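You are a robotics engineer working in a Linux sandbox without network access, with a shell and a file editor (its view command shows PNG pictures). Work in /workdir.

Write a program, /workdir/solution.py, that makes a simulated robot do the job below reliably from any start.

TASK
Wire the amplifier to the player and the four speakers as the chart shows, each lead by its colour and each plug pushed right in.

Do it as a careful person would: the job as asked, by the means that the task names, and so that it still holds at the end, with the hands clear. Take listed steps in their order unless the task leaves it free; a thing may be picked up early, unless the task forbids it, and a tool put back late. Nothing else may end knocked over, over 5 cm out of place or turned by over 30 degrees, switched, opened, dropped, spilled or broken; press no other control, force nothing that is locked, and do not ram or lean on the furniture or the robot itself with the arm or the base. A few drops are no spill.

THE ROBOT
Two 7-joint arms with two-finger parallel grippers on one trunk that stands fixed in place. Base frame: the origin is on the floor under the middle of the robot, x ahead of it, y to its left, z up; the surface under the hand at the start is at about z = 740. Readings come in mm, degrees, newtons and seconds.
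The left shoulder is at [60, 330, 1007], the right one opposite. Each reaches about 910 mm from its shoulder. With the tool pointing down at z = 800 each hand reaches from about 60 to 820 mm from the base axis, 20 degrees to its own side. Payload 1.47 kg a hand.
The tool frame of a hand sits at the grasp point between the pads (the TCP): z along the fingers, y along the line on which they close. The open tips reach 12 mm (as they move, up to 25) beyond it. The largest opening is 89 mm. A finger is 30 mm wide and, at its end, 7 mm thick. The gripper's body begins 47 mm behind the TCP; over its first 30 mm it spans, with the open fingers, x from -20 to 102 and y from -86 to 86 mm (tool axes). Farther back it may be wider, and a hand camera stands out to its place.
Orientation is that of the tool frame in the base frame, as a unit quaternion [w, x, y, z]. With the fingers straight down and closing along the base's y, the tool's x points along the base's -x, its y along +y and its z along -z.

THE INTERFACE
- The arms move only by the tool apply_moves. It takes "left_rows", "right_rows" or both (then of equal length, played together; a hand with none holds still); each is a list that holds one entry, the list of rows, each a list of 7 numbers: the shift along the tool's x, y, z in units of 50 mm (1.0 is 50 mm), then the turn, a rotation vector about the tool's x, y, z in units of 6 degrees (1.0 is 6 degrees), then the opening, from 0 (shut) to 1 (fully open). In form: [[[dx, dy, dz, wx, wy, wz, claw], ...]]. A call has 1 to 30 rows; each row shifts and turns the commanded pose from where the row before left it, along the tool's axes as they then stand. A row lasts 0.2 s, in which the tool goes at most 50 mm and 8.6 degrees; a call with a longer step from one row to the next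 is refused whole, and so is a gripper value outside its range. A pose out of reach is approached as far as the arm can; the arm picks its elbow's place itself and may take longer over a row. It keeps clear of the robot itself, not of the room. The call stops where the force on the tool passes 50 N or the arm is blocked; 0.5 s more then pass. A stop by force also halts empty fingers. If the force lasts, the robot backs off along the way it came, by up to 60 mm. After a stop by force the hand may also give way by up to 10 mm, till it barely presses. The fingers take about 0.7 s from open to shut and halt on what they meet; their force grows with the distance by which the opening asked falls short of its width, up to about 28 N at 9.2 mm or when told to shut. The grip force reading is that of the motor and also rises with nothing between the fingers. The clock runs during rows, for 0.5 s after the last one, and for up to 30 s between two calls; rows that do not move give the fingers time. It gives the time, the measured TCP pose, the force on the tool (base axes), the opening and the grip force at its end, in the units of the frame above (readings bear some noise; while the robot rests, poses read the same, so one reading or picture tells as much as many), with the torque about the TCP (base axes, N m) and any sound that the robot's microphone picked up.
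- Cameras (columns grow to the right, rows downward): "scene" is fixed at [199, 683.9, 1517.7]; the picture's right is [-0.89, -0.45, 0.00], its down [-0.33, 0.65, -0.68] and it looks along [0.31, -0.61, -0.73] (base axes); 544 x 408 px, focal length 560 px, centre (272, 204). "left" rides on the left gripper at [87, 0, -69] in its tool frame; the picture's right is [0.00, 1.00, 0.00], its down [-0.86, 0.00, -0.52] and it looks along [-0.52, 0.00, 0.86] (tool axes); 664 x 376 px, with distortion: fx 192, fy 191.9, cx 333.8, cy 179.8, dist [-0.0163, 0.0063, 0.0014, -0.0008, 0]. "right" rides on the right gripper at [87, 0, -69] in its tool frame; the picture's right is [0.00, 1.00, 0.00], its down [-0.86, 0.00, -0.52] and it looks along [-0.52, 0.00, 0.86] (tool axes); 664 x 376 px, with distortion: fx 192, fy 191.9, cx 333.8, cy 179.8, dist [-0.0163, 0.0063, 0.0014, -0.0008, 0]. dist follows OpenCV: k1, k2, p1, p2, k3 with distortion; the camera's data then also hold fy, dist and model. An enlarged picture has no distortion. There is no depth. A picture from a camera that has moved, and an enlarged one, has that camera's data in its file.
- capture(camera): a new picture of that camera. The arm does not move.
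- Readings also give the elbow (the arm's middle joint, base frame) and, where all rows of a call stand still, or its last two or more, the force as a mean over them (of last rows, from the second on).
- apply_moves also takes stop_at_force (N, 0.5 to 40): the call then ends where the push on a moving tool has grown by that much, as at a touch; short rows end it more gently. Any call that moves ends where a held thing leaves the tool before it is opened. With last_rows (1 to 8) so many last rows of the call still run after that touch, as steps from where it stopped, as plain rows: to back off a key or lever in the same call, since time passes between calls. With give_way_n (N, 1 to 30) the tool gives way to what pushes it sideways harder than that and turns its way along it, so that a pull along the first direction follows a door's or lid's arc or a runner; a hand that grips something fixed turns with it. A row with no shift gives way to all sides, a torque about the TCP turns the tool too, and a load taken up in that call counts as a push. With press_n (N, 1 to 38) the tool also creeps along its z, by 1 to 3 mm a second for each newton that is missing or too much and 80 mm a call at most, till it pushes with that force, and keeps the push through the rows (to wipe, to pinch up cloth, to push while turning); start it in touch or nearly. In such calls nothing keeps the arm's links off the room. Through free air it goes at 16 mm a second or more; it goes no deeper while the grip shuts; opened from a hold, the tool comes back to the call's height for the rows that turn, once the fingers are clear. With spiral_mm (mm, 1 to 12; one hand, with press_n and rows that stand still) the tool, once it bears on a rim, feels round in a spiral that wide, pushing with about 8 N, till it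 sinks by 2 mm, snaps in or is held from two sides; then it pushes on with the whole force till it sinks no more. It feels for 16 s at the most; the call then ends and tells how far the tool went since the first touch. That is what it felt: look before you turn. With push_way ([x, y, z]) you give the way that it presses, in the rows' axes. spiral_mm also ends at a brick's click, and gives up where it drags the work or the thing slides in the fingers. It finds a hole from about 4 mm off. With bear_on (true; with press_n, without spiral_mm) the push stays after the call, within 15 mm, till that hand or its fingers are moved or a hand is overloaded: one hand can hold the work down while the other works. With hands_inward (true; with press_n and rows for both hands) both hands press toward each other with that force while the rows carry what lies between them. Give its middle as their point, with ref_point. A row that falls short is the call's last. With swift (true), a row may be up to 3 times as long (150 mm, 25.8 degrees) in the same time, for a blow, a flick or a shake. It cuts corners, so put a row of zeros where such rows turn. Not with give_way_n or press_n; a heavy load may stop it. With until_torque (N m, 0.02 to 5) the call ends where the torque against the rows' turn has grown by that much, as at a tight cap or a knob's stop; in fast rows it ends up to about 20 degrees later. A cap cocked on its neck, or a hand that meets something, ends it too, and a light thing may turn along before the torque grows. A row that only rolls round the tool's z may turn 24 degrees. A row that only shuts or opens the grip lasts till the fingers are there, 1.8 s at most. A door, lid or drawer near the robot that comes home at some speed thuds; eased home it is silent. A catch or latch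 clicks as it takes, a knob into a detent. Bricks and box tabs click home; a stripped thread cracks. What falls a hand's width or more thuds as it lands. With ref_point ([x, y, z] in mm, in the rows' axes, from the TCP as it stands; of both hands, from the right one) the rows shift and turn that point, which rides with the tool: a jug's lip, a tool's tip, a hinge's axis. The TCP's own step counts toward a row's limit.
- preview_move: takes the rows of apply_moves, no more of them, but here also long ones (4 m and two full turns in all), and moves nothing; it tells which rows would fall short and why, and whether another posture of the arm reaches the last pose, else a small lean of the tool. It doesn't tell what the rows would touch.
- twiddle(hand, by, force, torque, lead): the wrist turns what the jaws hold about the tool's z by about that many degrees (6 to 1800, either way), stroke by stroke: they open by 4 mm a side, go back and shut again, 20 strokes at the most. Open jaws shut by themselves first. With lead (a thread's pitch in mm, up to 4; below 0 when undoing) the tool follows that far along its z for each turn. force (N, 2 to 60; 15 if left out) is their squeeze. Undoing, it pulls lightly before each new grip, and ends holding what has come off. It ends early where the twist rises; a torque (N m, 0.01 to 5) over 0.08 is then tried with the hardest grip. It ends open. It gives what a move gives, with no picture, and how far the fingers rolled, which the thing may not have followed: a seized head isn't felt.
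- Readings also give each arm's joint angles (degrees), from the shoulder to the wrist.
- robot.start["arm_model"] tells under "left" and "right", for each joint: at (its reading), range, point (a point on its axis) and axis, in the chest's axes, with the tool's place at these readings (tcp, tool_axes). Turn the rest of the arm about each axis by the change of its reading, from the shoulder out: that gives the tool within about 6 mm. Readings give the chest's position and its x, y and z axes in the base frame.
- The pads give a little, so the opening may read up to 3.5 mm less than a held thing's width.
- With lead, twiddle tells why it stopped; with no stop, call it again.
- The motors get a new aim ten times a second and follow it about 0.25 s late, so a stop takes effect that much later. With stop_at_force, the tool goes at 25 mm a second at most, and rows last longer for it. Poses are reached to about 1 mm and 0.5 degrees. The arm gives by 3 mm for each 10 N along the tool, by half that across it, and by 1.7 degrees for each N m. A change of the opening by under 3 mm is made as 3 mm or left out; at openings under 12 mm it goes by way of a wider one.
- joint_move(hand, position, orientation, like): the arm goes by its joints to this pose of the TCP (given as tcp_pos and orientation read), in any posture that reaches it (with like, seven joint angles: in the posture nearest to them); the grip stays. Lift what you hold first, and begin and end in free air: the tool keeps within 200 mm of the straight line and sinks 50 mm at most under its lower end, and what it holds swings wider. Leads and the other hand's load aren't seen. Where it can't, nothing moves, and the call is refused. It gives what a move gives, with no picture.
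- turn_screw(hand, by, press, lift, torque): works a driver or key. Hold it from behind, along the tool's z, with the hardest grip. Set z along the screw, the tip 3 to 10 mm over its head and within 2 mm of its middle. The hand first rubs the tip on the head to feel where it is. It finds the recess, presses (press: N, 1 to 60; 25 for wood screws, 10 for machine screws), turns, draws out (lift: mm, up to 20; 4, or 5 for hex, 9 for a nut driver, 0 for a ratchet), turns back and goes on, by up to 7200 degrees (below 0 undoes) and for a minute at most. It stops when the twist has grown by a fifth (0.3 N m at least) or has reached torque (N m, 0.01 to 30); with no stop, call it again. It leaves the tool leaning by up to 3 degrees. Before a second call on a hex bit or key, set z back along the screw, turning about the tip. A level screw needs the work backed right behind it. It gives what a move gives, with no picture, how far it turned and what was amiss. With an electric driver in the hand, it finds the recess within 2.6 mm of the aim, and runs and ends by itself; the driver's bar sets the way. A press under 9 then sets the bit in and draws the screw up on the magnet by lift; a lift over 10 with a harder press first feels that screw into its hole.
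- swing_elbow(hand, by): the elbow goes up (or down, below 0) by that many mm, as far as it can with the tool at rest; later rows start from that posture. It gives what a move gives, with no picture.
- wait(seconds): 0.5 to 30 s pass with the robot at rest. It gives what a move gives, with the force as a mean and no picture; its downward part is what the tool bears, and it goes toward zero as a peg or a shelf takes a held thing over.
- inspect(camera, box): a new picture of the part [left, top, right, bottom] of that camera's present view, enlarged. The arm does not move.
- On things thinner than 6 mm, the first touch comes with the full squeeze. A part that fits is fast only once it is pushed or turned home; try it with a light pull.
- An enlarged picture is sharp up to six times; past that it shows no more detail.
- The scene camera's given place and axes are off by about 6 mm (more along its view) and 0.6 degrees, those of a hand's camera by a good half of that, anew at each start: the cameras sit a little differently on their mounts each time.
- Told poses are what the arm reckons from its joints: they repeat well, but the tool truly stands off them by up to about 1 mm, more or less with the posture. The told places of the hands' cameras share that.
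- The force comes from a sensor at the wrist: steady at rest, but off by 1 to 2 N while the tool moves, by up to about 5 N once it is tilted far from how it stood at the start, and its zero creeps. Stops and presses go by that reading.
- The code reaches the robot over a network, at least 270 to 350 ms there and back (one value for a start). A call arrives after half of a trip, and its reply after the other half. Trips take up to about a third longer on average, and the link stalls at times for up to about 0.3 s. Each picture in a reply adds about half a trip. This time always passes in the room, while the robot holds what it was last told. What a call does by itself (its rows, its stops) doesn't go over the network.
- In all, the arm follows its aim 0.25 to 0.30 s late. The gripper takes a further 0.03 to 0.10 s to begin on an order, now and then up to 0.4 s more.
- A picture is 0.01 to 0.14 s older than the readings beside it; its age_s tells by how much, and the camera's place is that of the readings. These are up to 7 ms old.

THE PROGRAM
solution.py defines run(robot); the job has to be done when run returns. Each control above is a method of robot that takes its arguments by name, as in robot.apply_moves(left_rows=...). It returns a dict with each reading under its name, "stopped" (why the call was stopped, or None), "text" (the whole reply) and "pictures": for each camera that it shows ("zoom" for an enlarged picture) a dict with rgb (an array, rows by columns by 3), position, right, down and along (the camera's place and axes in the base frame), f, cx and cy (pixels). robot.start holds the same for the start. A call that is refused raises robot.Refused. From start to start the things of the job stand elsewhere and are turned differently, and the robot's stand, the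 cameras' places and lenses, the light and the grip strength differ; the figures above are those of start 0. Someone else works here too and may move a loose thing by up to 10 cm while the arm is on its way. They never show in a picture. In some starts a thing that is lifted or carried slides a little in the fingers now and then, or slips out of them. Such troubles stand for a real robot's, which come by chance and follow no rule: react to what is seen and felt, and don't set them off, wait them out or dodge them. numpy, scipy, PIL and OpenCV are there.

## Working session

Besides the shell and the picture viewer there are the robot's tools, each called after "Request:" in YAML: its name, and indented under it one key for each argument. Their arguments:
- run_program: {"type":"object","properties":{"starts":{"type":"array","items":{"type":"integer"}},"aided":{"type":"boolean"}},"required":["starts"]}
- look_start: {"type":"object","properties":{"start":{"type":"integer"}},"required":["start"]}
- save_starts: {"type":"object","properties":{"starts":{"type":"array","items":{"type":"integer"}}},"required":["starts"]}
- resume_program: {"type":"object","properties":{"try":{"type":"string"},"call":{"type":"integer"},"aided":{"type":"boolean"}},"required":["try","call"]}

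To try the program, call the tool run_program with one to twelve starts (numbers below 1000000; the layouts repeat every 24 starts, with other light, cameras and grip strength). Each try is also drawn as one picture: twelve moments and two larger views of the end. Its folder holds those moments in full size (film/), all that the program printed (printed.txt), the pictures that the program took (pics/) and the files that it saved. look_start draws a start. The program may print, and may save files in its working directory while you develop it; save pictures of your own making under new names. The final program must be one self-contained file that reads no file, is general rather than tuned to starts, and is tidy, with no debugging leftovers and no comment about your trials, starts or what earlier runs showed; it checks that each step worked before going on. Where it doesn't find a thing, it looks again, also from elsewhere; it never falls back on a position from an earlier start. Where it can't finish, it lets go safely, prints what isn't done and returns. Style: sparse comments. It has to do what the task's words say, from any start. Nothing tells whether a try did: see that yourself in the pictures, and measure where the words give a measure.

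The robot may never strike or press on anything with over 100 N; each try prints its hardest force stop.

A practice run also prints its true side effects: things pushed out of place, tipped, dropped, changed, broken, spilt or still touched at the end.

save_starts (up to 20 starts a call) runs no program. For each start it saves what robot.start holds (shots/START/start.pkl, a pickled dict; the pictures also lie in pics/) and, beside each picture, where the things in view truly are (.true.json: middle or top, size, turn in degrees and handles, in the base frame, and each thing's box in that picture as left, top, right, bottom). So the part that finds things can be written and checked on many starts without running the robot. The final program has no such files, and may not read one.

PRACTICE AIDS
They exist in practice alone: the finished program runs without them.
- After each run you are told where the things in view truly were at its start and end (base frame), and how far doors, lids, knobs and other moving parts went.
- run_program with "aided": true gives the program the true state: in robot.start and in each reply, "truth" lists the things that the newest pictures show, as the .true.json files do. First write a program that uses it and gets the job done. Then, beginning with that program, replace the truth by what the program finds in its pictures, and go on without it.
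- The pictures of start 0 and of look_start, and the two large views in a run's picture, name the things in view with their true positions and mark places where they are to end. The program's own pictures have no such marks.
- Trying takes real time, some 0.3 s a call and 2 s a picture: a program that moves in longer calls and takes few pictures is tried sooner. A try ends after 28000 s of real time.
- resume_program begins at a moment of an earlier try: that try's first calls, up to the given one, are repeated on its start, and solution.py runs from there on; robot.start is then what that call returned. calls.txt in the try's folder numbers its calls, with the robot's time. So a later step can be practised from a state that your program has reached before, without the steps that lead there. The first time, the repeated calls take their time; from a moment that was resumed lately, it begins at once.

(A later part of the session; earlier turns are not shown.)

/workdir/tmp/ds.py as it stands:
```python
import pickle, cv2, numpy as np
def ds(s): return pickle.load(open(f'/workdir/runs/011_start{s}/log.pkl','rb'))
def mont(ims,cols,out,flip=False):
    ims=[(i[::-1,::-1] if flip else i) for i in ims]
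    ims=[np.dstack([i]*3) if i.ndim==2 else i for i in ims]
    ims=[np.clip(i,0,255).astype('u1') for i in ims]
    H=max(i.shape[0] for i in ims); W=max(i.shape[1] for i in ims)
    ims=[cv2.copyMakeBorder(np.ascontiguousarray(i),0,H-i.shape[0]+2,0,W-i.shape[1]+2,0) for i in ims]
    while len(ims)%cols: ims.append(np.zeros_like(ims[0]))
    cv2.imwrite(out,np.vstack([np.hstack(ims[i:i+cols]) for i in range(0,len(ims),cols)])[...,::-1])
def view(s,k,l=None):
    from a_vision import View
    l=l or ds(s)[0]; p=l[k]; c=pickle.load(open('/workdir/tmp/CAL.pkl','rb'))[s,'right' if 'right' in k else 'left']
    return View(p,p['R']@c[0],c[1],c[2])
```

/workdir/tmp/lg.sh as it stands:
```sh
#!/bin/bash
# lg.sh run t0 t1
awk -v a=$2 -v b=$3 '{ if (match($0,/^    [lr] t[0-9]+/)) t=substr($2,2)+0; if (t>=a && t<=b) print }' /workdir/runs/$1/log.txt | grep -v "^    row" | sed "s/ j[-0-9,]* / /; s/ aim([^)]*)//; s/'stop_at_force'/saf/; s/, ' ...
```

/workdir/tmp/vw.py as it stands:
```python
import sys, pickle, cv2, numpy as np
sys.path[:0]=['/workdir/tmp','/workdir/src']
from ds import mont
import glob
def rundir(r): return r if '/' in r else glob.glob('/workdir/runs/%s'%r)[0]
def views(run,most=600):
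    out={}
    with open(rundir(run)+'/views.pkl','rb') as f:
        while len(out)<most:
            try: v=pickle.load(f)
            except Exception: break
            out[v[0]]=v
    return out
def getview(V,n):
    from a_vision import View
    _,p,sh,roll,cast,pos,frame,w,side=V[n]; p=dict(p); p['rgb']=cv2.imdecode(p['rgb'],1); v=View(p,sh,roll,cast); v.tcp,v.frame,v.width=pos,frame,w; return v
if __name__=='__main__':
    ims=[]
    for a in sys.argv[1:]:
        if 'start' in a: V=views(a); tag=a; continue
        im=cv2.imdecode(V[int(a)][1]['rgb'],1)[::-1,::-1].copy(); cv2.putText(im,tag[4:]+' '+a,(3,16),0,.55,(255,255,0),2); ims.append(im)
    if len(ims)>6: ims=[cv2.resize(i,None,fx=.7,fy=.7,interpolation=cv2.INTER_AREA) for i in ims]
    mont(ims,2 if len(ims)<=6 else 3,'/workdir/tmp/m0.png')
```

Request:
run_program:
  starts: [138,140,141,142,143,144,145,146,147,148,149,150]

```text
start 138: the program ran to its end; ended at 1403 s after 676 calls; force stops 0; side effects: none; picture: runs/043_start138/film.png
truly, at the start (base frame, mm): white audio lead middle [428.0, 261.0, 743.0]; white jack plug middle [442.0, 162.0, 746.0], turned 178.0 degrees; white jack plug middle [406.0, 164.0, 746.0], turned 178.0 degrees; red audio lead middle [495.0, -73.0, 743.0]; red jack plug middle [529.0, 22.0, 746.0], turned -10.0 degrees; red jack plug middle [494.0, 27.0, 746.0], turned 171.0 degrees; green audio lead middle [368.0, 228.0, 743.0]; green jack plug middle [373.0, 130.0, 746.0], turned 172.0 degrees; green jack plug middle [337.0, 135.0, 746.0], turned 172.0 degrees; blue audio lead middle [514.0, 299.0, 743.0]; blue jack plug middle [537.0, 204.0, 746.0], turned -176.0 degrees; blue jack plug middle [501.0, 202.0, 746.0], turned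 -176.0 degrees; yellow audio lead middle [434.0, -91.0, 742.0]; yellow jack plug middle [445.0, 21.0, 746.0], turned 3.0 degrees; yellow jack plug middle [409.0, 19.0, 746.0], turned -176.0 degrees; purple audio lead middle [330.0, -122.0, 742.0]
truly, at the end (base frame, mm): white audio lead middle [498.0, 57.0, 768.0]; white jack plug middle [574.0, 162.0, 785.0], turned 104.0 degrees; white jack plug middle [574.0, -50.0, 785.0], turned -91.0 degrees; red audio lead middle [499.0, 10.0, 768.0]; red jack plug middle [574.0, -94.0, 785.0], turned -89.0 degrees; red jack plug middle [574.0, 120.0, 785.0], turned -90.0 degrees; green audio lead middle [492.0, 337.0, 765.0]; green jack plug middle [574.0, 427.0, 785.0], turned 91.0 degrees; green jack plug middle [574.0, 246.0, 785.0], turned -92.0 degrees; blue audio lead middle [492.0, 264.0, 770.0]; blue jack plug middle [574.0, 204.0, 785.0], turned -91.0 degrees; blue jack plug middle [574.0, 323.0, 785.0], turned -90.0 degrees; yellow audio lead middle [502.0, -55.0, 769.0]; yellow jack plug middle [574.0, 78.0, 785.0], turned -89.0 degrees; yellow jack plug middle [574.0, -187.0, 785.0], turned -90.0 degrees; purple audio lead middle [490.0, -123.0, 767.0]

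start 140: the program ran to its end; ended at 1268 s after 592 calls; force stops 0; side effects: none; picture: runs/043_start140/film.png
truly, at the start (base frame, mm): white audio lead middle [336.0, 309.0, 743.0]; white jack plug middle [388.0, 224.0, 746.0], turned -159.0 degrees; white jack plug middle [354.0, 211.0, 746.0], turned -159.0 degrees; red audio lead middle [455.0, -44.0, 743.0]; red jack plug middle [471.0, 55.0, 746.0], turned 1.0 degrees; red jack plug middle [435.0, 54.0, 746.0], turned -178.0 degrees; green audio lead middle [303.0, 207.0, 743.0]; green jack plug middle [341.0, 115.0, 746.0], turned -168.0 degrees; green jack plug middle [305.0, 108.0, 746.0], turned -168.0 degrees; blue audio lead middle [463.0, 272.0, 743.0]; blue jack plug middle [474.0, 175.0, 746.0], turned 177.0 degrees; blue jack plug middle [438.0, 177.0, 746.0], turned 177.0 degrees; yellow audio lead middle [380.0, -124.0, 742.0]; yellow jack plug middle [398.0, -13.0, 746.0], turned -1.0 degrees; yellow jack plug middle [362.0, -13.0, 746.0], turned -179.0 degrees; purple audio lead middle [267.0, -141.0, 742.0]
truly, at the end (base frame, mm): white audio lead middle [453.0, 67.0, 769.0]; white jack plug middle [524.0, -31.0, 785.0], turned -90.0 degrees; white jack plug middle [524.0, 165.0, 785.0], turned -90.0 degrees; red audio lead middle [444.0, 20.0, 767.0]; red jack plug middle [524.0, -75.0, 785.0], turned -8.0 degrees; red jack plug middle [524.0, 123.0, 785.0], turned -90.0 degrees; green audio lead middle [439.0, 336.0, 769.0]; green jack plug middle [524.0, 421.0, 785.0], turned 95.0 degrees; green jack plug middle [524.0, 249.0, 785.0], turned -91.0 degrees; blue audio lead middle [434.0, 267.0, 765.0]; blue jack plug middle [524.0, 328.0, 785.0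], turned 91.0 degrees; blue jack plug middle [524.0, 207.0, 785.0], turned -91.0 degrees; yellow audio lead middle [438.0, -44.0, 766.0]; yellow jack plug middle [524.0, -167.0, 785.0], turned -89.0 degrees; yellow jack plug middle [524.0, 81.0, 785.0], turned -89.0 degrees; purple audio lead middle [437.0, -116.0, 768.0]

start 141: the program ran to its end; ended at 1852 s after 908 calls; force stops 0; side effects: none; picture: runs/043_start141/film.png
truly, at the start (base frame, mm): white audio lead middle [357.0, 192.0, 743.0]; white jack plug middle [348.0, 92.0, 746.0], turned 161.0 degrees; white jack plug middle [314.0, 103.0, 746.0], turned 162.0 degrees; red audio lead middle [396.0, -64.0, 743.0]; red jack plug middle [424.0, 33.0, 746.0], turned -6.0 degrees; red jack plug middle [388.0, 36.0, 746.0], turned 175.0 degrees; green audio lead middle [272.0, 323.0, 743.0]; green jack plug middle [271.0, 224.0, 746.0], turned 169.0 degrees; green jack plug middle [235.0, 231.0, 746.0], turned 169.0 degrees; blue audio lead middle [441.0, 333.0, 743.0]; blue jack plug middle [430.0, 234.0, 746.0], turned 157.0 degrees; blue jack plug middle [397.0, 248.0, 746.0], turned -24.0 degrees; yellow audio lead middle [336.0, -100.0, 742.0]; yellow jack plug middle [350.0, 12.0, 746.0], turned 1.0 degrees; yellow jack plug middle [314.0, 11.0, 746.0], turned 2.0 degrees; purple audio lead middle [283.0, -144.0, 742.0]
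truly, at the end (base frame, mm): white audio lead middle [396.0, 56.0, 769.0]; white jack plug middle [474.0, 159.0, 785.0], turned 94.0 degrees; white jack plug middle [474.0, -47.0, 785.0], turned -93.0 degrees; red audio lead middle [398.0, 10.0, 767.0]; red jack plug middle [474.0, -91.0, 785.0], turned -90.0 degrees; red jack plug middle [474.0, 117.0, 785.0], turned -90.0 degrees; green audio lead middle [394.0, 339.0, 764.0]; green jack plug middle [474.0, 430.0, 785.0], turned -95.0 degrees; green jack plug middle [474.0, 244.0, 785.0], turned -92.0 degrees; blue audio lead middle [403.0, 266.0, 774.0]; blue jack plug middle [474.0, 332.0, 785.0], turned -91.0 degrees; blue jack plug middle [474.0, 202.0, 785.0], turned -91.0 degrees; yellow audio lead middle [393.0, -58.0, 769.0]; yellow jack plug middle [474.0, -186.0, 785.0], turned -90.0 degrees; yellow jack plug middle [474.0, 75.0, 785.0], turned -89.0 degrees; purple audio lead middle [386.0, -121.0, 770.0]

start 142: the program ran to its end; ended at 1238 s after 575 calls; force stops 0; side effects: none; picture: runs/043_start142/film.png
truly, at the start (base frame, mm): white audio lead middle [431.0, 200.0, 743.0]; white jack plug middle [449.0, 102.0, 746.0], turned 180.0 degrees; white jack plug middle [413.0, 102.0, 746.0], turned 180.0 degrees; red audio lead middle [532.0, -151.0, 743.0]; red jack plug middle [530.0, -51.0, 746.0], turned 11.0 degrees; red jack plug middle [495.0, -58.0, 746.0], turned -168.0 degrees; green audio lead middle [351.0, 301.0, 743.0]; green jack plug middle [363.0, 203.0, 746.0], turned 176.0 degrees; green jack plug middle [327.0, 206.0, 746.0], turned 176.0 degrees; blue audio lead middle [542.0, 171.0, 743.0]; blue jack plug middle [532.0, 71.0, 746.0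], turned 158.0 degrees; blue jack plug middle [498.0, 85.0, 746.0], turned -23.0 degrees; yellow audio lead middle [395.0, -3.0, 742.0]; yellow jack plug middle [369.0, 107.0, 746.0], turned 22.0 degrees; yellow jack plug middle [336.0, 93.0, 746.0], turned -157.0 degrees; purple audio lead middle [392.0, -220.0, 742.0]
truly, at the end (base frame, mm): white audio lead middle [496.0, 61.0, 777.0]; white jack plug middle [574.0, 169.0, 785.0], turned 93.0 degrees; white jack plug middle [574.0, -47.0, 785.0], turned -91.0 degrees; red audio lead middle [509.0, 17.0, 770.0]; red jack plug middle [574.0, 127.0, 785.0], turned -89.0 degrees; red jack plug middle [574.0, -91.0, 785.0], turned -90.0 degrees; green audio lead middle [491.0, 340.0, 765.0]; green jack plug middle [574.0, 425.0, 785.0], turned 114.0 degrees; green jack plug middle [574.0, 253.0, 785.0], turned -92.0 degrees; blue audio lead middle [490.0, 273.0, 769.0]; blue jack plug middle [574.0, 211.0, 785.0], turned -90.0 degrees; blue jack plug middle [573.0, 334.0, 785.0], turned -90.0 degrees; yellow audio lead middle [491.0, -45.0, 770.0]; yellow jack plug middle [574.0, -180.0, 785.0], turned -64.0 degrees; yellow jack plug middle [574.0, 85.0, 785.0], turned -89.0 degrees; purple audio lead middle [491.0, -116.0, 770.0]

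start 143: the program ran to its end; ended at 1576 s after 743 calls; force stops 0; side effects: none; picture: runs/043_start143/film.png
truly, at the start (base frame, mm): white audio lead middle [438.0, 260.0, 743.0]; white jack plug middle [447.0, 161.0, 746.0], turned 175.0 degrees; white jack plug middle [411.0, 165.0, 746.0], turned 174.0 degrees; red audio lead middle [498.0, -103.0, 743.0]; red jack plug middle [529.0, -8.0, 746.0], turned -8.0 degrees; red jack plug middle [493.0, -3.0, 746.0], turned 173.0 degrees; green audio lead middle [377.0, 274.0, 743.0]; green jack plug middle [367.0, 176.0, 746.0], turned 164.0 degrees; green jack plug middle [333.0, 186.0, 746.0], turned 164.0 degrees; blue audio lead middle [506.0, 181.0, 743.0]; blue jack plug middle [543.0, 89.0, 746.0], turned -167.0 degrees; blue jack plug middle [508.0, 82.0, 746.0], turned -167.0 degrees; yellow audio lead middle [458.0, -24.0, 742.0]; yellow jack plug middle [464.0, 90.0, 746.0], turned 18.0 degrees; yellow jack plug middle [430.0, 79.0, 746.0], turned -162.0 degrees; purple audio lead middle [361.0, -171.0, 742.0]
truly, at the end (base frame, mm): white audio lead middle [507.0, 59.0, 771.0]; white jack plug middle [574.0, -47.0, 785.0], turned -91.0 degrees; white jack plug middle [574.0, 164.0, 785.0], turned -90.0 degrees; red audio lead middle [500.0, 5.0, 770.0]; red jack plug middle [574.0, 122.0, 785.0], turned -89.0 degrees; red jack plug middle [574.0, -91.0, 785.0], turned -89.0 degrees; green audio lead middle [490.0, 334.0, 766.0]; green jack plug middle [574.0, 418.0, 785.0], turned -100.0 degrees; green jack plug middle [574.0, 248.0, 785.0], turned -90.0 degrees; blue audio lead middle [528.0, 269.0, 776.0]; blue jack plug middle [573.0, 206.0, 785.0],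 turned -91.0 degrees; blue jack plug middle [574.0, 324.0, 785.0], turned -90.0 degrees; yellow audio lead middle [491.0, -50.0, 764.0]; yellow jack plug middle [574.0, -181.0, 785.0], turned 90.0 degrees; yellow jack plug middle [574.0, 80.0, 785.0], turned 56.0 degrees; purple audio lead middle [488.0, -117.0, 767.0]

start 144: the program ran to its end; ended at 1173 s after 567 calls; force stops 0; side effects: none; picture: runs/043_start144/film.png
truly, at the start (base frame, mm): white audio lead middle [344.0, 271.0, 743.0]; white jack plug middle [361.0, 181.0, 746.0], turned 170.0 degrees; white jack plug middle [320.0, 167.0, 746.0], turned -2.0 degrees; red audio lead middle [380.0, -115.0, 743.0]; red jack plug middle [420.0, -23.0, 746.0], turned -14.0 degrees; red jack plug middle [385.0, -15.0, 746.0], turned 167.0 degrees; green audio lead middle [307.0, 281.0, 744.0]; green jack plug middle [279.0, 187.0, 746.0], turned 154.0 degrees; green jack plug middle [247.0, 203.0, 746.0], turned 152.0 degrees; blue audio lead middle [388.0, 181.0, 743.0]; blue jack plug middle [387.0, 84.0, 746.0], turned 171.0 degrees; blue jack plug middle [351.0, 89.0, 746.0], turned -9.0 degrees; yellow audio lead middle [261.0, 5.0, 744.0]; yellow jack plug middle [273.0, 114.0, 746.0], turned -177.0 degrees; yellow jack plug middle [237.0, 114.0, 746.0], turned -1.0 degrees; purple audio lead middle [292.0, -102.0, 742.0]
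truly, at the end (base frame, mm): white audio lead middle [394.0, 60.0, 767.0]; white jack plug middle [473.0, 160.0, 785.0], turned 97.0 degrees; white jack plug middle [473.0, -42.0, 785.0], turned -90.0 degrees; red audio lead middle [395.0, 15.0, 765.0]; red jack plug middle [474.0, -85.0, 785.0], turned -84.0 degrees; red jack plug middle [474.0, 118.0, 785.0], turned -89.0 degrees; green audio lead middle [391.0, 339.0, 778.0]; green jack plug middle [474.0, 432.0, 785.0], turned 95.0 degrees; green jack plug middle [474.0, 244.0, 785.0], turned -91.0 degrees; blue audio lead middle [385.0, 270.0, 767.0]; blue jack plug middle [474.0, 323.0, 785.0], turned -92.0 degrees; blue jack plug middle [474.0, 202.0, 785.0], turned -90.0 degrees; yellow audio lead middle [389.0, -54.0, 763.0]; yellow jack plug middle [474.0, -179.0, 785.0], turned -89.0 degrees; yellow jack plug middle [474.0, 76.0, 785.0], turned -89.0 degrees; purple audio lead middle [390.0, -124.0, 767.0]

start 145: the program ran to its end; ended at 1537 s after 715 calls; force stops 0; side effects: none; picture: runs/043_start145/film.png
truly, at the start (base frame, mm): white audio lead middle [308.0, 300.0, 744.0]; white jack plug middle [351.0, 211.0, 746.0], turned 16.0 degrees; white jack plug middle [325.0, 201.0, 746.0], turned -4.0 degrees; red audio lead middle [423.0, -34.0, 743.0]; red jack plug middle [437.0, 65.0, 746.0], turned 2.0 degrees; red jack plug middle [401.0, 63.0, 746.0], turned -177.0 degrees; green audio lead middle [309.0, 220.0, 743.0]; green jack plug middle [341.0, 128.0, 746.0], turned 6.0 degrees; green jack plug middle [305.0, 120.0, 746.0], turned 11.0 degrees; blue audio lead middle [430.0, 242.0, 743.0]; blue jack plug middle [435.0, 144.0, 746.0], turned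 173.0 degrees; blue jack plug middle [399.0, 149.0, 746.0], turned 173.0 degrees; yellow audio lead middle [304.0, -76.0, 745.0]; yellow jack plug middle [359.0, 27.0, 746.0], turned 159.0 degrees; yellow jack plug middle [328.0, 28.0, 746.0], turned 159.0 degrees; purple audio lead middle [266.0, -16.0, 742.0]
truly, at the end (base frame, mm): white audio lead middle [393.0, 57.0, 778.0]; white jack plug middle [474.0, 154.0, 785.0], turned 97.0 degrees; white jack plug middle [474.0, -45.0, 785.0], turned -91.0 degrees; red audio lead middle [403.0, 11.0, 772.0]; red jack plug middle [474.0, 112.0, 785.0], turned -89.0 degrees; red jack plug middle [474.0, -89.0, 785.0], turned -90.0 degrees; green audio lead middle [395.0, 340.0, 771.0]; green jack plug middle [474.0, 427.0, 785.0], turned -92.0 degrees; green jack plug middle [474.0, 238.0, 785.0], turned -90.0 degrees; blue audio lead middle [385.0, 264.0, 764.0]; blue jack plug middle [474.0, 328.0, 785.0], turned -90.0 degrees; blue jack plug middle [473.0, 196.0, 785.0], turned -91.0 degrees; yellow audio lead middle [387.0, -52.0, 764.0]; yellow jack plug middle [474.0, -173.0, 785.0], turned 76.0 degrees; yellow jack plug middle [474.0, 70.0, 785.0], turned -89.0 degrees; purple audio lead middle [387.0, -125.0, 767.0]

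start 146: the program ran to its end; ended at 1410 s after 655 calls; force stops 0; side effects: none; picture: runs/043_start146/film.png
truly, at the start (base frame, mm): white audio lead middle [369.0, 265.0, 743.0]; white jack plug middle [397.0, 169.0, 746.0], turned -174.0 degrees; white jack plug middle [361.0, 165.0, 746.0], turned -174.0 degrees; red audio lead middle [470.0, -68.0, 743.0]; red jack plug middle [500.0, 27.0, 746.0], turned -7.0 degrees; red jack plug middle [464.0, 32.0, 746.0], turned 174.0 degrees; green audio lead middle [298.0, 313.0, 743.0]; green jack plug middle [316.0, 216.0, 746.0], turned -180.0 degrees; green jack plug middle [280.0, 216.0, 746.0], turned -180.0 degrees; blue audio lead middle [413.0, 197.0, 743.0]; blue jack plug middle [449.0, 116.0, 746.0], turned -148.0 degrees; blue jack plug middle [418.0, 97.0, 746.0], turned 32.0 degrees; yellow audio lead middle [412.0, -114.0, 742.0]; yellow jack plug middle [425.0, -3.0, 746.0], turned 2.0 degrees; yellow jack plug middle [389.0, -4.0, 746.0], turned -177.0 degrees; purple audio lead middle [269.0, -87.0, 742.0]
truly, at the end (base frame, mm): white audio lead middle [449.0, 53.0, 769.0]; white jack plug middle [524.0, 160.0, 785.0], turned 97.0 degrees; white jack plug middle [524.0, -55.0, 785.0], turned -91.0 degrees; red audio lead middle [449.0, 9.0, 764.0]; red jack plug middle [524.0, -99.0, 785.0], turned -90.0 degrees; red jack plug middle [524.0, 118.0, 785.0], turned -89.0 degrees; green audio lead middle [442.0, 338.0, 769.0]; green jack plug middle [524.0, 429.0, 785.0], turned 95.0 degrees; green jack plug middle [524.0, 245.0, 785.0], turned -91.0 degrees; blue audio lead middle [439.0, 279.0, 766.0]; blue jack plug middle [524.0, 330.0, 785.0], turned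 98.0 degrees; blue jack plug middle [524.0, 203.0, 785.0], turned -92.0 degrees; yellow audio lead middle [443.0, -56.0, 764.0]; yellow jack plug middle [524.0, -186.0, 785.0], turned -72.0 degrees; yellow jack plug middle [524.0, 76.0, 785.0], turned -89.0 degrees; purple audio lead middle [439.0, -122.0, 765.0]

start 147: the program ran to its end; ended at 1563 s after 791 calls; force stops 0; side effects: none; picture: runs/043_start147/film.png
truly, at the start (base frame, mm): white audio lead middle [317.0, 182.0, 743.0]; white jack plug middle [348.0, 87.0, 746.0], turned -172.0 degrees; white jack plug middle [312.0, 83.0, 746.0], turned -172.0 degrees; red audio lead middle [366.0, -54.0, 744.0]; red jack plug middle [426.0, 19.0, 746.0], turned -20.0 degrees; red jack plug middle [396.0, 47.0, 746.0], turned -27.0 degrees; green audio lead middle [233.0, 221.0, 743.0]; green jack plug middle [255.0, 125.0, 746.0], turned -177.0 degrees; green jack plug middle [219.0, 123.0, 746.0], turned -177.0 degrees; blue audio lead middle [388.0, 285.0, 743.0]; blue jack plug middle [410.0, 189.0, 746.0], turned -176.0 degrees; blue jack plug middle [374.0, 188.0, 746.0], turned -176.0 degrees; yellow audio lead middle [338.0, -103.0, 743.0]; yellow jack plug middle [353.0, 9.0, 746.0], turned -42.0 degrees; yellow jack plug middle [319.0, 7.0, 746.0], turned 2.0 degrees; purple audio lead middle [269.0, -186.0, 742.0]
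truly, at the end (base frame, mm): white audio lead middle [395.0, 54.0, 767.0]; white jack plug middle [474.0, 153.0, 785.0], turned 93.0 degrees; white jack plug middle [474.0, -46.0, 785.0], turned -93.0 degrees; red audio lead middle [400.0, 17.0, 765.0]; red jack plug middle [474.0, -90.0, 785.0], turned -88.0 degrees; red jack plug middle [474.0, 111.0, 785.0], turned -89.0 degrees; green audio lead middle [393.0, 335.0, 770.0]; green jack plug middle [473.0, 425.0, 785.0], turned -91.0 degrees; green jack plug middle [474.0, 237.0, 785.0], turned -91.0 degrees; blue audio lead middle [385.0, 258.0, 764.0]; blue jack plug middle [474.0, 323.0, 785.0], turned 92.0 degrees; blue jack plug middle [474.0, 195.0, 785.0], turned 91.0 degrees; yellow audio lead middle [430.0, -71.0, 775.0]; yellow jack plug middle [474.0, -180.0, 785.0], turned -90.0 degrees; yellow jack plug middle [474.0, 69.0, 785.0], turned 91.0 degrees; purple audio lead middle [385.0, -123.0, 765.0]

start 148: the program ran to its end; ended at 3531 s after 1754 calls; force stops 0; side effects: none; picture: runs/043_start148/film.png
truly, at the start (base frame, mm): white audio lead middle [458.0, 347.0, 743.0]; white jack plug middle [443.0, 247.0, 746.0], turned 146.0 degrees; white jack plug middle [413.0, 267.0, 746.0], turned 147.0 degrees; red audio lead middle [487.0, -136.0, 743.0]; red jack plug middle [519.0, -41.0, 746.0], turned -9.0 degrees; red jack plug middle [484.0, -36.0, 746.0], turned 172.0 degrees; green audio lead middle [393.0, 297.0, 743.0]; green jack plug middle [382.0, 198.0, 746.0], turned 161.0 degrees; green jack plug middle [348.0, 210.0, 746.0], turned 160.0 degrees; blue audio lead middle [525.0, 179.0, 743.0]; blue jack plug middle [522.0, 80.0, 746.0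], turned 169.0 degrees; blue jack plug middle [487.0, 88.0, 746.0], turned 169.0 degrees; yellow audio lead middle [391.0, 7.0, 742.0]; yellow jack plug middle [421.0, 115.0, 746.0], turned -7.0 degrees; yellow jack plug middle [386.0, 119.0, 746.0], turned 174.0 degrees; purple audio lead middle [417.0, -89.0, 743.0]
truly, at the end (base frame, mm): white audio lead middle [500.0, 50.0, 770.0]; white jack plug middle [574.0, -47.0, 785.0], turned -87.0 degrees; white jack plug middle [568.0, 147.0, 785.0], turned -89.0 degrees; red audio lead middle [498.0, 9.0, 761.0]; red jack plug middle [574.0, -90.0, 785.0], turned -82.0 degrees; red jack plug middle [569.0, 105.0, 785.0], turned -88.0 degrees; green audio lead middle [489.0, 326.0, 768.0]; green jack plug middle [574.0, 419.0, 785.0], turned 94.0 degrees; green jack plug middle [566.0, 231.0, 785.0], turned -90.0 degrees; blue audio lead middle [485.0, 261.0, 764.0]; blue jack plug middle [574.0, 330.0, 785.0], turned -90.0 degrees; blue jack plug middle [567.0, 189.0, 785.0], turned -90.0 degrees; yellow audio lead middle [514.0, -84.0, 773.0]; yellow jack plug middle [573.0, -173.0, 785.0], turned -80.0 degrees; yellow jack plug middle [569.0, 63.0, 785.0], turned -88.0 degrees; purple audio lead middle [521.0, -135.0, 774.0]

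start 149: the program ran to its end; ended at 1265 s after 583 calls; force stops 0; side effects: none; picture: runs/043_start149/film.png
truly, at the start (base frame, mm): white audio lead middle [400.0, 264.0, 743.0]; white jack plug middle [407.0, 165.0, 746.0], turned 174.0 degrees; white jack plug middle [371.0, 169.0, 746.0], turned 174.0 degrees; red audio lead middle [442.0, -58.0, 744.0]; red jack plug middle [487.0, 32.0, 746.0], turned -17.0 degrees; red jack plug middle [452.0, 42.0, 746.0], turned -15.0 degrees; green audio lead middle [248.0, 293.0, 740.0]; green jack plug middle [320.0, 226.0, 746.0], turned -143.0 degrees; green jack plug middle [291.0, 204.0, 746.0], turned -142.0 degrees; blue audio lead middle [467.0, 291.0, 743.0]; blue jack plug middle [498.0, 197.0, 746.0], turned -171.0 degrees; blue jack plug middle [462.0, 192.0, 746.0], turned -171.0 degrees; yellow audio lead middle [395.0, -75.0, 743.0]; yellow jack plug middle [403.0, 35.0, 746.0], turned 2.0 degrees; yellow jack plug middle [369.0, 36.0, 746.0], turned 5.0 degrees; purple audio lead middle [254.0, -37.0, 740.0]
truly, at the end (base frame, mm): white audio lead middle [447.0, 56.0, 768.0]; white jack plug middle [524.0, 160.0, 785.0], turned 130.0 degrees; white jack plug middle [524.0, -50.0, 785.0], turned -91.0 degrees; red audio lead middle [457.0, 4.0, 767.0]; red jack plug middle [524.0, 119.0, 785.0], turned -91.0 degrees; red jack plug middle [524.0, -94.0, 785.0], turned -91.0 degrees; green audio lead middle [439.0, 336.0, 775.0]; green jack plug middle [523.0, 425.0, 785.0], turned -90.0 degrees; green jack plug middle [524.0, 245.0, 785.0], turned -91.0 degrees; blue audio lead middle [444.0, 264.0, 769.0]; blue jack plug middle [524.0, 323.0, 785.0], turned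 -89.0 degrees; blue jack plug middle [524.0, 203.0, 785.0], turned -90.0 degrees; yellow audio lead middle [442.0, -53.0, 764.0]; yellow jack plug middle [524.0, -182.0, 785.0], turned 89.0 degrees; yellow jack plug middle [524.0, 76.0, 785.0], turned -89.0 degrees; purple audio lead middle [440.0, -123.0, 766.0]

start 150: the program ran to its end; ended at 1132 s after 537 calls; force stops 0; side effects: none; picture: runs/043_start150/film.png
truly, at the start (base frame, mm): white audio lead middle [327.0, 331.0, 743.0]; white jack plug middle [349.0, 234.0, 746.0], turned -178.0 degrees; white jack plug middle [313.0, 232.0, 746.0], turned -178.0 degrees; red audio lead middle [393.0, -138.0, 743.0]; red jack plug middle [433.0, -46.0, 746.0], turned -14.0 degrees; red jack plug middle [398.0, -38.0, 746.0], turned 167.0 degrees; green audio lead middle [280.0, 212.0, 743.0]; green jack plug middle [323.0, 123.0, 746.0], turned -165.0 degrees; green jack plug middle [288.0, 114.0, 746.0], turned -165.0 degrees; blue audio lead middle [375.0, 181.0, 743.0]; blue jack plug middle [417.0, 104.0, 746.0], turned -143.0 degrees; blue jack plug middle [389.0, 82.0, 746.0], turned 37.0 degrees; yellow audio lead middle [334.0, -169.0, 742.0]; yellow jack plug middle [361.0, -60.0, 746.0], turned -5.0 degrees; yellow jack plug middle [325.0, -57.0, 746.0], turned 176.0 degrees; purple audio lead middle [265.0, -129.0, 742.0]
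truly, at the end (base frame, mm): white audio lead middle [396.0, 56.0, 767.0]; white jack plug middle [474.0, 158.0, 785.0], turned 91.0 degrees; white jack plug middle [474.0, -45.0, 785.0], turned -95.0 degrees; red audio lead middle [396.0, 14.0, 768.0]; red jack plug middle [474.0, 116.0, 785.0], turned 91.0 degrees; red jack plug middle [474.0, -89.0, 785.0], turned -92.0 degrees; green audio lead middle [391.0, 334.0, 768.0]; green jack plug middle [474.0, 424.0, 785.0], turned 123.0 degrees; green jack plug middle [474.0, 242.0, 785.0], turned -92.0 degrees; blue audio lead middle [388.0, 277.0, 764.0]; blue jack plug middle [474.0, 330.0, 785.0], turned -96.0 degrees; blue jack plug middle [474.0, 200.0, 785.0], turned -91.0 degrees; yellow audio lead middle [390.0, -52.0, 764.0]; yellow jack plug middle [474.0, -177.0, 785.0], turned -89.0 degrees; yellow jack plug middle [474.0, 74.0, 785.0], turned -89.0 degrees; purple audio lead middle [385.0, -119.0, 765.0]
```

```bash
cd /workdir; python tmp/sm.py '043_*' | cut -c1-260; for r in runs/043_*; do echo $r $(grep -c "\] spiral" $r/log.txt) spirals $(grep "\] droop" $r/log.txt | awk '$3>3{printf "%s ",$3}') '|' $(grep END $r/log.txt); done
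```

```text
== 043_start138
   cal0.62 cal0.61 slid:RR push:AMP push:FL push:RL push:PLA push:FR push:RR
  [228] blue S v21 ((511.5,173.4,748.0),-7.3,-8.3,0.86) g0.00 l (-8.1,0.00,0,12,0,23) (direct) z0.00 h21.8/11.2 <left the tool> !!the left hand was held up(v21) R(F,None) R(F,None)
  [280] blue S TUG1.75/20.0 pull(-0.86,(491.2,282.7,742.0)) !!a finger landed on something(v32) R(F,None) R(F,None)
  [375] blue S v52 ((498.8,213.0,747.4),7.1,-7.1,0.82) g0.00 l (7.7,0.00,0,12,0,23) (direct) z0.00 h20.2/11.2 s-0.20 d4.1 SPIRAL7.9 d8.6 d13.5 R(T,0.40)
  [1290] purple S v188 ((321.4,-10.9,745.6),111.2,-0.51,0.78) g0.08 l (111.4,0.00,0,12,0,23) (direct) z0.00 h21.1/11.2 s-0.80 d8.8 d13.3 R(T,0.20)............ END [1402] 12
   attempts 18 lay 4
== 043_start140
   cal0.35 cal0.62 push:AMP push:FL push:RL push:PLA push:FR push:RR
  [1160] purple S v153 ((289.5,-22.4,746.3),96.4,-4.0,0.82) g0.00 l (95.8,0.00,0,12,0,23) (direct) z0.00 h20.3/11.2 s0.40 d8.3 d13.5 R(T,0.20)............ END [1267] 12
   attempts 16 lay 4
== 043_start141
   cal0.08 cal0.65 cal0.57 slid:RR push:AMP push:FL push:RL push:PLA push:RR
  [272] blue S v27 ((334.4,247.2,749.3),-4.3,-14.1,0.78) g2.73 l (-4.3,-14.1,0,-16,0,23) (crowded) z0.46 !!the fingers closed to 0.0 mm(v27) R(F,None) R(F,None)
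  [320] blue S v39 ((333.7,243.8,748.6),-7.2,-8.9,0.81) g2.95 l (-7.2,-8.9,0,-30,-5.5,18) (covered) z0.23 !!the fingers closed to 0.0 mm(v39) R(F,None) R(F,None)
  [366] blue S TUG0.92/115.0 pull(-0.05,(380.7,435.2,742.0)) <out of reach> !!the left hand was held up(v49) R(F,None) R(F,None)
  [721] blue S v107 ((338.7,268.4,746.5),-66.3,-7.2,0.80) g3.1 l (293.4,0.00,0,8,0,18) (direct) z2.69 !!a finger landed on something(v107) R(F,None) R(F,None)
  [1636] purple S v243 ((242.1,-79.9,745.4),94.4,-2.47,0.79) g0.00 l (93.8,0.00,0,12,0,23) (direct) z0.00 h20.9/11.2 s-1.80 d7.9 d9.9 d17.0 R(T,0.00)...........
  [1756] blue S v266 ((341.6,262.9,745.4),90.0,-2.93,0.77) g0.00 l (90.9,0.00,0,12,0,23) (direct) z0.00 h20.1/11.2 s-1.60 d8.7 d14.4 R(T,0.20)............ END [1852] 12
   attempts 27 lay 11
== 043_start142
   cal0.62 cal0.57 push:AMP push:FL push:RL push:RR
  [1118] purple S v151 ((377.7,-110.4,745.6),93.4,-2.97,0.86) g0.06 l (94.1,0.00,0,12,0,23) (direct) z0.00 h20.4/11.1 s-1.80 d0.89 SPIRAL9.0 d13.8 R(T,-0.20)............ END [1237] 12
   attempts 16 lay 4
== 043_start143
   cal0.57 cal0.36 push:AMP push:FL
  [88] blue S push:RL
  [325] blue S v47 ((500.0,155.5,746.4),-39.7,2.35,0.81) g0.22 l (319.7,0.00,0,12,0,23) (direct) z0.00 h21.1/11.2 s-0.20 d3.7 SPIRAL8.2 d14.9 R(T,1.00)
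  [724] yellow S TUG0.77/95.0 pull(-0.85,(379.7,-46.9,742.0))
  [886] yellow S TUG0.52/65.0 pull(-0.19,(380.6,45.4,742.0))
  [1460] purple S v210 ((341.2,-47.6,746.3),93.7,-2.49,0.80) g0.07 l (94.5,0.00,0,12,0,23) (direct) z0.00 h20.4/11.2 s-3.2 d9.9 d14.7 R(T,0.20)............ END [1575] 12
   attempts 24 lay 9
== 043_start144
   cal0.72 cal0.31 push:AMP push:FL push:RL push:PLA push:FR push:RR
  [974] purple S v127 ((265.2,-58.4,746.7),88.9,-2.42,0.78) g0.00 l (88.4,0.00,0,12,0,23) (direct) z0.00 h20.6/11.3 s-1.40 d8.6 d10.3 d17.6 R(T,0.00)....... R(T,None) R(T,None)....
  [1095] white SSSSSSS !!no loose white plug in sight(v156) R(F,1.00) R(T,0.00)........... END [1172] 12
   attempts 14 lay 1
== 043_start145
   cal0.53 cal0.43 push:AMP push:FL push:RL push:PLA push:FR push:RR
  [1151] green S v156 ((325.0,234.1,744.5),-92.1,-0.65,0.77) g1.53 l (267.7,0.00,0,-8,0,23) () z0.00 !!a finger landed on something(v156) R(F,None)
  [1428] purple S v195 ((245.0,8.1,746.4),107.2,-0.56,0.83) g0.00 l (107.0,0.00,0,12,0,23) (direct) z0.00 h20.4/11.2 s-2.80 d8.1 d14.0 R(T,0.20)............ END [1536] 12
   attempts 21 lay 8
== 043_start146
   cal0.70 cal0.53 push:AMP push:FL push:RL push:PLA push:FR push:RR
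  [292] red S v29 ((498.7,24.0,747.5),82.3,-5.0,0.81) g3.8 l (83.2,0.00,-14,12,0,18) (direct) z2.37
  [623] yellow S TUG1.04/55.0 pull(-0.30,(343.5,-129.7,742.0))
  [1302] purple S v176 ((312.3,0.03,745.8),97.9,-3.4,0.82) g0.00 l (98.7,0.00,0,12,0,23) (direct) z0.00 h21.0/11.2 s-0.60 d8.2 d10.0 d16.7 R(T,0.00)............ END [1409] 12
   attempts 19 lay 5
== 043_start147
   cal0.22 cal0.55 cal0.29 push:AMP push:RL
  [87] blue S v11 ((412.5,187.0,748.3),-87.5,2.83,0.81) g0.02 l (272.5,2.83,0,12,0,23) (direct) z0.00 h20.8/12.1 s-5.8 LAY0.84 !!the plug has shifted in the fingers(v14) R(F,None) R(F,None)
  [463] red S v78 ((389.9,47.8,744.0),65.4,-2.71,0.82) g0.00 l (66.1,0.00,0,12,0,23) (direct) z0.00 h20.8/11.3 <left the tool> !!the left hand was held up(v78) R(F,None)
  [547] red S TUG0.23/20.0 pull(-0.66,(376.4,146.0,742.0))
  [1184] green S v195 ((285.8,247.5,744.8),-108.3,-2.99,0.64) g0.19 l (252.6,0.00,0,12,0,23) (direct) z0.00 h20.9/11.3 s-5.0 LAY0.92 !!the plug has shifted in the fingers(v198) R(F,None)
  [1455] purple S v235 ((244.2,-76.4,745.6),94.1,-1.82,0.85) g0.00 l (93.6,0.00,0,12,0,23) (direct) z0.00 h21.4/11.7 s-2.20 d11.0 d15.5 R(T,-0.20)............ END [1563] 12
   attempts 18 lay 4
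== 043_start148
   cal0.40 cal0.52 slid:FL push:AMP push:FL push:FR push:RR
  [795] white S v107 ((468.6,214.0,746.9),-120.2,-61.8,0.33) !!the white plug does not show as a loose one(v107) R(F,None) R(F,None)
  [1051] white S v152 ((567.7,99.2,751.2),-44.1,-22.8,0.47) g3.1 l (315.9,0,0,39,0,18) (covered) z1.09 !!a finger landed on something(v152) R(F,None)
  [1119] white S v164 ((567.9,99.4,751.6),-43.9,-26.3,0.51) g4.5 l (316.1,0,0,39,-5.5,23) (crowded,covered) z1.52 h36.6/3.9 LAY4.3 push:AMP
  [1199] white S v174 ((566.0,95.9,752.3),-47.0,-24.6,0.51) g4.6 l (313.0,0,0,39,-5.5,23) (crowded,covered) z1.35 h36.4/3.2 LAY2.04 !!the left hand was held up(v174) R(F,None)
  [1271] white S TUG0.96/120.0 pull(0.09,(360.7,129.8,742.0))
  [1325] white SSSSS v197 ((545.9,115.8,761.6),-51.9,3.4,0.28) !!the white plug does not show as a loose one(v197) R(F,None)
  [1370] white SSSSSSS v212 ((548.8,112.2,753.2),-43.4,13.7,0.25) !!the white plug does not show as a loose one(v212) R(F,None)
  [1423] white SSSSSSS TUG1.50/185.0 pull(5.9,(413.5,89.0,742.0))
  [1493] white SSSSS v238 ((569.1,98.8,755.5),-34.0,8.8,0.09) !!the white plug does not show as a loose one(v238) R(F,None)
  [1534] white SSSSSSS v253 ((569.3,97.8,754.0),-33.9,5.6,0.09) !!the white plug does not show as a loose one(v253) R(F,None)
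  [1723] purple S v283 ((418.7,38.6,746.8),107.1,-2.77,0.63) g2.12 l (107.4,0.00,0,-30,5.5,18) () z0.00 h20.1/3.2 LAY0.62 <left the tool>
  [1956] purple S v317 ((454.9,86.5,746.3),37.6,-2.87,0.76) g0.01 r (38.8,0.00,0,12,0,23) (direct) z0.00 h21.5/12.0 s-0.00 d8.8 d10.5 d18.7 R(T,0.20)...........
  [2095] white SSSSS TUG0.97/120.0 pull(-0.23,(361.0,66.4,742.0))
  [2172] white SSSSSSS !!no loose white plug in sight(v355) R(F,None)
  [2217] white SSSSSSS !!no loose white plug in sight(v367) R(F,None)
  [2261] white SSSSSSS TUG2.14/90.0 pull(0.87,(418.8,178.4,742.0)) push:AMP
  [2417] white SSSSS v402 ((563.1,101.5,747.7),-33.2,-22.3,0.33) g3.1 l (326.8,0,0,39,5.5,18) (covered) z0.64 !!the left hand was held up(v402) R(F,None)
  [2496] white SSSSS v417 ((563.3,101.3,747.0),-33.2,-21.9,0.36) g3.9 l (326.8,0,0,39,5.5,18) (covered) z0.53 !!the left hand was held up(v417) R(F,None)
  [2575] white SSSSS TUG1.77/85.0 pull(-0.55,(383.9,93.8,742.0))
  [2654] white SSSSS v443 ((561.6,101.8,755.5),-41.0,7.6,0.18) !!the white plug does not show as a loose one(v443) R(F,None)
  [2712] white SSSSSSS v459 ((561.1,101.4,755.8),-41.6,12.2,0.18) !!the white plug does not show as a loose one(v459) R(F,None)
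  [2787] white SSSSSSS TUG1.24/55.0 pull(-0.89,(361.4,98.3,742.0))
  [2876] white SS v483 ((560.3,97.7,749.4),-30.5,-23.4,0.70) g3.4 l (329.5,0,0,29,0,23) (crowded) z1.32 h34.2/8.1 LAY1.82 !!the left hand was held up(v483) push:AMP R(F,None)
  [2972] white S TUG2.52/120.0 pull(-0.58,(342.0,79.7,742.0))
  [3032] white SS v504 ((559.5,98.8,749.6),-30.9,-17.5,0.52) g4.3 l (329.1,0,0,29,0,23) (crowded,covered) z1.90 h30.7/5.5 LAY3.9 push:AMP R(T,0.00)..........
  [3224] white SS v537 ((559.4,98.1,749.3),-32.9,-23.7,0.79) g3.1 l (327.1,-15.0,0,39,5.5,18) () z0.98 h25.9/2.80 LAY1.78 !!the left hand was held up(v537) R(F,None)
  [3296] white S TUG1.33/85.0 pull(-0.42,(383.2,96.6,742.0))
  [3420] white S v567 ((462.6,85.7,746.0),-21.2,-2.59,0.91) g0.05 r (-21.7,0.00,0,12,0,23) (direct) z0.00 h20.7/11.5 s-0.60 d10.8 d15.4 R(T,0.20)............ END [3531] 12
   attempts 49 lay 17
== 043_start149
   cal0.67 cal0.50 push:AMP push:RL push:PLA push:FR push:RR
  [128] blue S v9 ((497.7,197.9,746.6),-81.3,-2.90,0.84) g3.6 l (278.1,0.00,14,12,0,18) (direct) z2.37
  [1156] purple S v151 ((300.9,11.7,746.0),105.9,-0.66,0.79) g0.00 l (106.4,0.00,0,12,0,23) (direct) z0.00 h20.3/11.2 s-1.20 d8.3 d13.6 R(T,0.20)............ END [1265] 12
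   attempts 16 lay 3
== 043_start150
   cal0.41 cal0.52 push:AMP push:FR push:RR
  [1021] purple S v143 ((240.1,-39.4,745.8),97.6,-1.56,0.80) g0.00 l (97.5,0.00,0,12,0,23) (direct) z0.00 h21.1/11.2 s-1.20 d8.9 d13.0 R(T,0.40)............ END [1131] 12
   attempts 15 lay 3
runs/043_start138 1 spirals 3.6 5.2 | [1402] END 12 1649.8
runs/043_start140 0 spirals 5.6 | [1267] END 12 1524.4
runs/043_start141 0 spirals 5.8 | [1852] END 12 2238.4
runs/043_start142 1 spirals 8.1 9.7 7.1 | [1237] END 12 1486.2
runs/043_start143 1 spirals 3.7 5.5 5.5 | [1575] END 12 2043.8
runs/043_start144 0 spirals 6.2 | [1172] END 12 1438.6
runs/043_start145 0 spirals 6.1 4.4 | [1536] END 12 1859.1
runs/043_start146 0 spirals | [1409] END 12 1627.7
runs/043_start147 0 spirals | [1563] END 12 2255.6
runs/043_start148 0 spirals 3.7 10.2 | [3531] END 12 4037.1
runs/043_start149 0 spirals | [1265] END 12 1558.7
runs/043_start150 0 spirals 3.1 | [1131] END 12 1399.9
```

```bash
cd /workdir && python tmp/sm.py '043_start148' -f | awk -F'[][]' '$2>700 && $2<1130' | cut -c1-250; tmp/lg.sh 043_start148 960 1050 170 | grep -v -E "stirred|gap" | cut -c1-150 | head -60
```

```text
  [743] white S v98 ((441.8,247.6,745.8),-124.7,0.00,0.69) g1.56 l (234.9,0.00,0,29,0,23) (covered) z0.08 h21.5/6.9 LAY2.48
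  [795] white S v107 ((468.6,214.0,746.9),-120.2,-61.8,0.33) !!the white plug does not show as a loose one(v107) R(F,None) R(F,None)
  [842] white SSSSSSS v124 ((412.3,267.7,745.9),-123.9,-1.83,0.77) g2.29 l (237.0,0.00,0,16,0,18) (direct) z1.85 h22.5/11.3 LAY0.61
  [934] white SS v134 ((463.8,220.7,746.9),-22.4,-2.92,0.89) g1.89 l (-25.1,0.00,0,16,0,18) (direct) z1.60 h23.2/11.5 LAY0.62
  [993] white S v142 ((427.5,152.1,745.7),17.2,-4.3,0.89) g2.00 l (18.7,0.00,0,8,0,18) (direct) z1.85 h22.9/11.5 s0.40 d8.8 d10.9 d16.9 R(T,0.00)
  [1051] white S v152 ((567.7,99.2,751.2),-44.1,-22.8,0.47) g3.1 l (315.9,0,0,39,0,18) (covered) z1.09 !!a finger landed on something(v152) R(F,None)
  [1119] white S v164 ((567.9,99.4,751.6),-43.9,-26.3,0.51) g4.5 l (316.1,0,0,39,-5.5,23) (crowded,covered) z1.52 h36.6/3.9 LAY4.3 push:AMP
    l t960 n18 yaw-25/0/0 at(449.1,225.5,787.7) F(-0.30,0.20,-0.30) T(-0.04,-0.04,0.02) w17.7 {saf: 5} 
    l t963 n8 yaw-25/0/0 at(450.1,225.2,768.9) F(0.20,0.30,0.60) T(-0.07,-0.07,0.00) w17.7 {saf: 4} ["stopped in row 8 (left hand): FORCE
    l t964 n1 yaw-25/-0/0 at(448.6,225.5,769.1) F(0.50,0.20,0.30) T(-0.08,-0.07,0.01) w17.7  
    l t965 n1 yaw-25/-0/0 at(448.8,225.5,769.2) F(0.30,0.30,0.10) T(-0.06,-0.07,0.01) w11.5  
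[965] held (-16.3,0.00,23.2) 11.5
[965] lay down 0.62 (432.4,129.0,769.2) 0.00
    l t970 n13 yaw-25/-0/0 at(448.8,225.5,829.8) F(-0.30,0.30,-0.40) T(-0.04,-0.06,0.01) w11.5 {saf: 3.5} 
    l t974 n20 yaw0/0/0 at(432.5,129.2,829.4) F(0.10,0.40,-0.30) T(-0.05,0.00,0.01) w11.5 {saf: 3.5} 
    l t979 n16 yaw0/0/0 at(431.6,128.5,774.9) F(-0.20,0.50,-0.50) T(-0.08,-0.03,0.01) w11.5 {saf: 3} ["stopped in row 16 (left hand): FORCE
    l t980 n1 yaw-0/0/-0 at(432.0,128.8,775.4) F(-0.70,-0.40,1.20) T(-0.06,-0.01,0.02) w21.2  
    l t985 n21 yaw-0/0/-0 at(431.9,129.1,877.6) F(0.00,0.40,-0.30) T(-0.07,-0.01,0.00) w21.6 {saf: 2.5} 
    view 135
    l t988 n1 yaw-0/0/-0 at(431.8,128.8,877.5) F(-0.10,0.50,-0.30) T(-0.08,-0.02,-0.01) w88.3  
    view 136
    l t990 n5 yaw0/22/0 at(496.8,67.6,1060.0) F(-0.40,0.10,-0.90) T(-0.03,-0.12,-0.02) w88.3  
    view 137
    view 138
    l t993 n5 yaw0/-10/0 at(465.5,197.7,960.1) F(0.20,0.40,-0.10) T(-0.07,0.03,0.03) w88.3  
    view 139
[993] search white (((430.2,152.4),20.0,1.02),((448.2,128.4),-10.0,0.98))
    l t996 n4 yaw0/15/0 at(541.4,133.6,969.9) F(0.00,-0.10,-1.20) T(0.00,-0.06,-0.02) w88.3  
    view 140
[995] locate AMPLIFIER (585.9,134.4,0.01) 0.90
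[995] grip 0.00 left (20.0,0.00,0,12,0,23) (direct) z0.00
    l t998 n5 yaw20/0/0 at(419.7,238.9,878.3) F(-0.20,0.20,-0.20) T(-0.03,-0.05,0.00) w29.7  
    view 141
    l t1001 n3 yaw20/0/0 at(492.8,176.5,878.2) F(-0.10,0.40,-0.40) T(-0.06,-0.02,0.00) w29.7  
    view 142
[1001] measure white (430.2,152.4,746.0) (430.2,153.4,746.0) ((427.5,152.1,745.7),17.2,-4.3,0.89)
[1001] grip 2.00 left (18.7,0.00,0,8,0,18) (direct) z1.85
    l t1005 n2 yaw19/0/0 at(419.9,149.5,877.9) F(-0.20,0.30,-0.40) T(-0.04,-0.03,0.00) w17.7  
    l t1010 n18 yaw19/0/0 at(420.2,149.2,787.3) F(-0.10,0.10,-0.40) T(-0.03,-0.03,0.01) w17.7 {saf: 5} 
    l t1012 n8 yaw19/0/0 at(420.1,148.6,768.6) F(-0.30,0.70,1.10) T(-0.04,-0.04,0.01) w17.2 {saf: 4} ["stopped in row 8 (left hand): FORCE
    l t1013 n1 yaw19/-0/0 at(420.1,148.7,768.6) F(-0.30,0.50,1.10) T(-0.07,-0.04,0.00) w17.7  
    l t1015 n1 yaw19/-0/0 at(420.4,150.0,768.9) F(0.10,0.20,0.00) T(-0.07,-0.03,0.00) w11.5  
[1014] held (-7.3,-0.00,22.9) 11.5
    l t1018 n14 yaw19/-0/0 at(420.6,150.0,837.3) F(-0.10,0.30,-0.60) T(-0.04,-0.04,0.01) w11.5 {saf: 3.5} 
    l t1024 n22 yaw0/0/0 at(529.5,155.4,836.5) F(-0.10,0.30,-0.50) T(-0.06,-0.02,-0.01) w11.5 {saf: 3.5} 
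    l t1026 n7 yaw0/0/0 at(537.7,155.8,807.7) F(-0.20,0.40,-0.30) T(-0.05,-0.04,0.00) w11.5 {saf: 3.5} 
    view 143
[1025] sight (-1.59,-1.06,0.00) 0.47 slip 0.40 0.73
[1025] droop 0.00
    l t1028 n2 yaw0/0/0 at(545.2,153.3,807.6) F(0.00,0.10,-0.50) T(-0.02,0.00,0.00) w11.5  
    l t1031 n10 yaw0/0/0 at(558.6,154.3,808.2) F(-9.5,3.5,2.80) T(0.03,0.06,0.11) w11.5 {'press_n': 10, 'push_way': [-0.9999992795688397, 3.1035061879
[1030] depth 8.8
    l t1033 n9 yaw0/-0/0 at(560.8,155.0,808.0) F(-20.0,1.00,0.10) T(-0.02,0.39,0.03) w11.5 {'press_n': 20, 'push_way': [-0.9999820365032701, 3.5999242
[1033] depth 10.9 -0.57
    l t1036 n9 yaw-1/-1/-0 at(565.7,155.2,807.8) F(-26.3,2.50,-0.90) T(-0.05,0.57,0.16) w11.5 {'press_n': 26, 'push_way': [-0.9999504045168015, -8.017
[1036] depth 16.9 1.95
    l t1038 n6 yaw-0/2/-1 at(564.4,156.3,808.1) F(-2.50,-1.20,-2.40) T(-0.07,0.06,0.02) w11.3 {'press_n': 1, 'push_way': [-0.9994198289573164, 0.00060
    l t1040 n1 yaw-0/6/-2 at(565.4,156.9,809.2) F(-0.30,0.30,-0.50) T(-0.06,-0.06,-0.01) w23.9  
    l t1044 n14 yaw-0/6/-2 at(565.5,157.2,880.0) F(-0.40,0.20,-0.50) T(-0.04,-0.07,-0.01) w23.9 {saf: 2.5} 
    view 144
    l t1046 n1 yaw-0/6/-2 at(565.4,157.0,879.8) F(-0.20,0.20,-0.50) T(-0.05,-0.04,0.00) w88.8  
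    view 145
    view 146
[1045] RESULT white (AMPLIFIER,21.0) True 0.00
    l t1049 n5 yaw0/22/0 at(493.9,66.1,1059.7) F(-0.50,-0.30,-0.70) T(0.02,-0.09,-0.01) w88.8  
    view 147
    view 148
```

```bash
cd /workdir && python tmp/vw.py 043_start148 139 142 149 152 164 537
```

```text
(no output)
```

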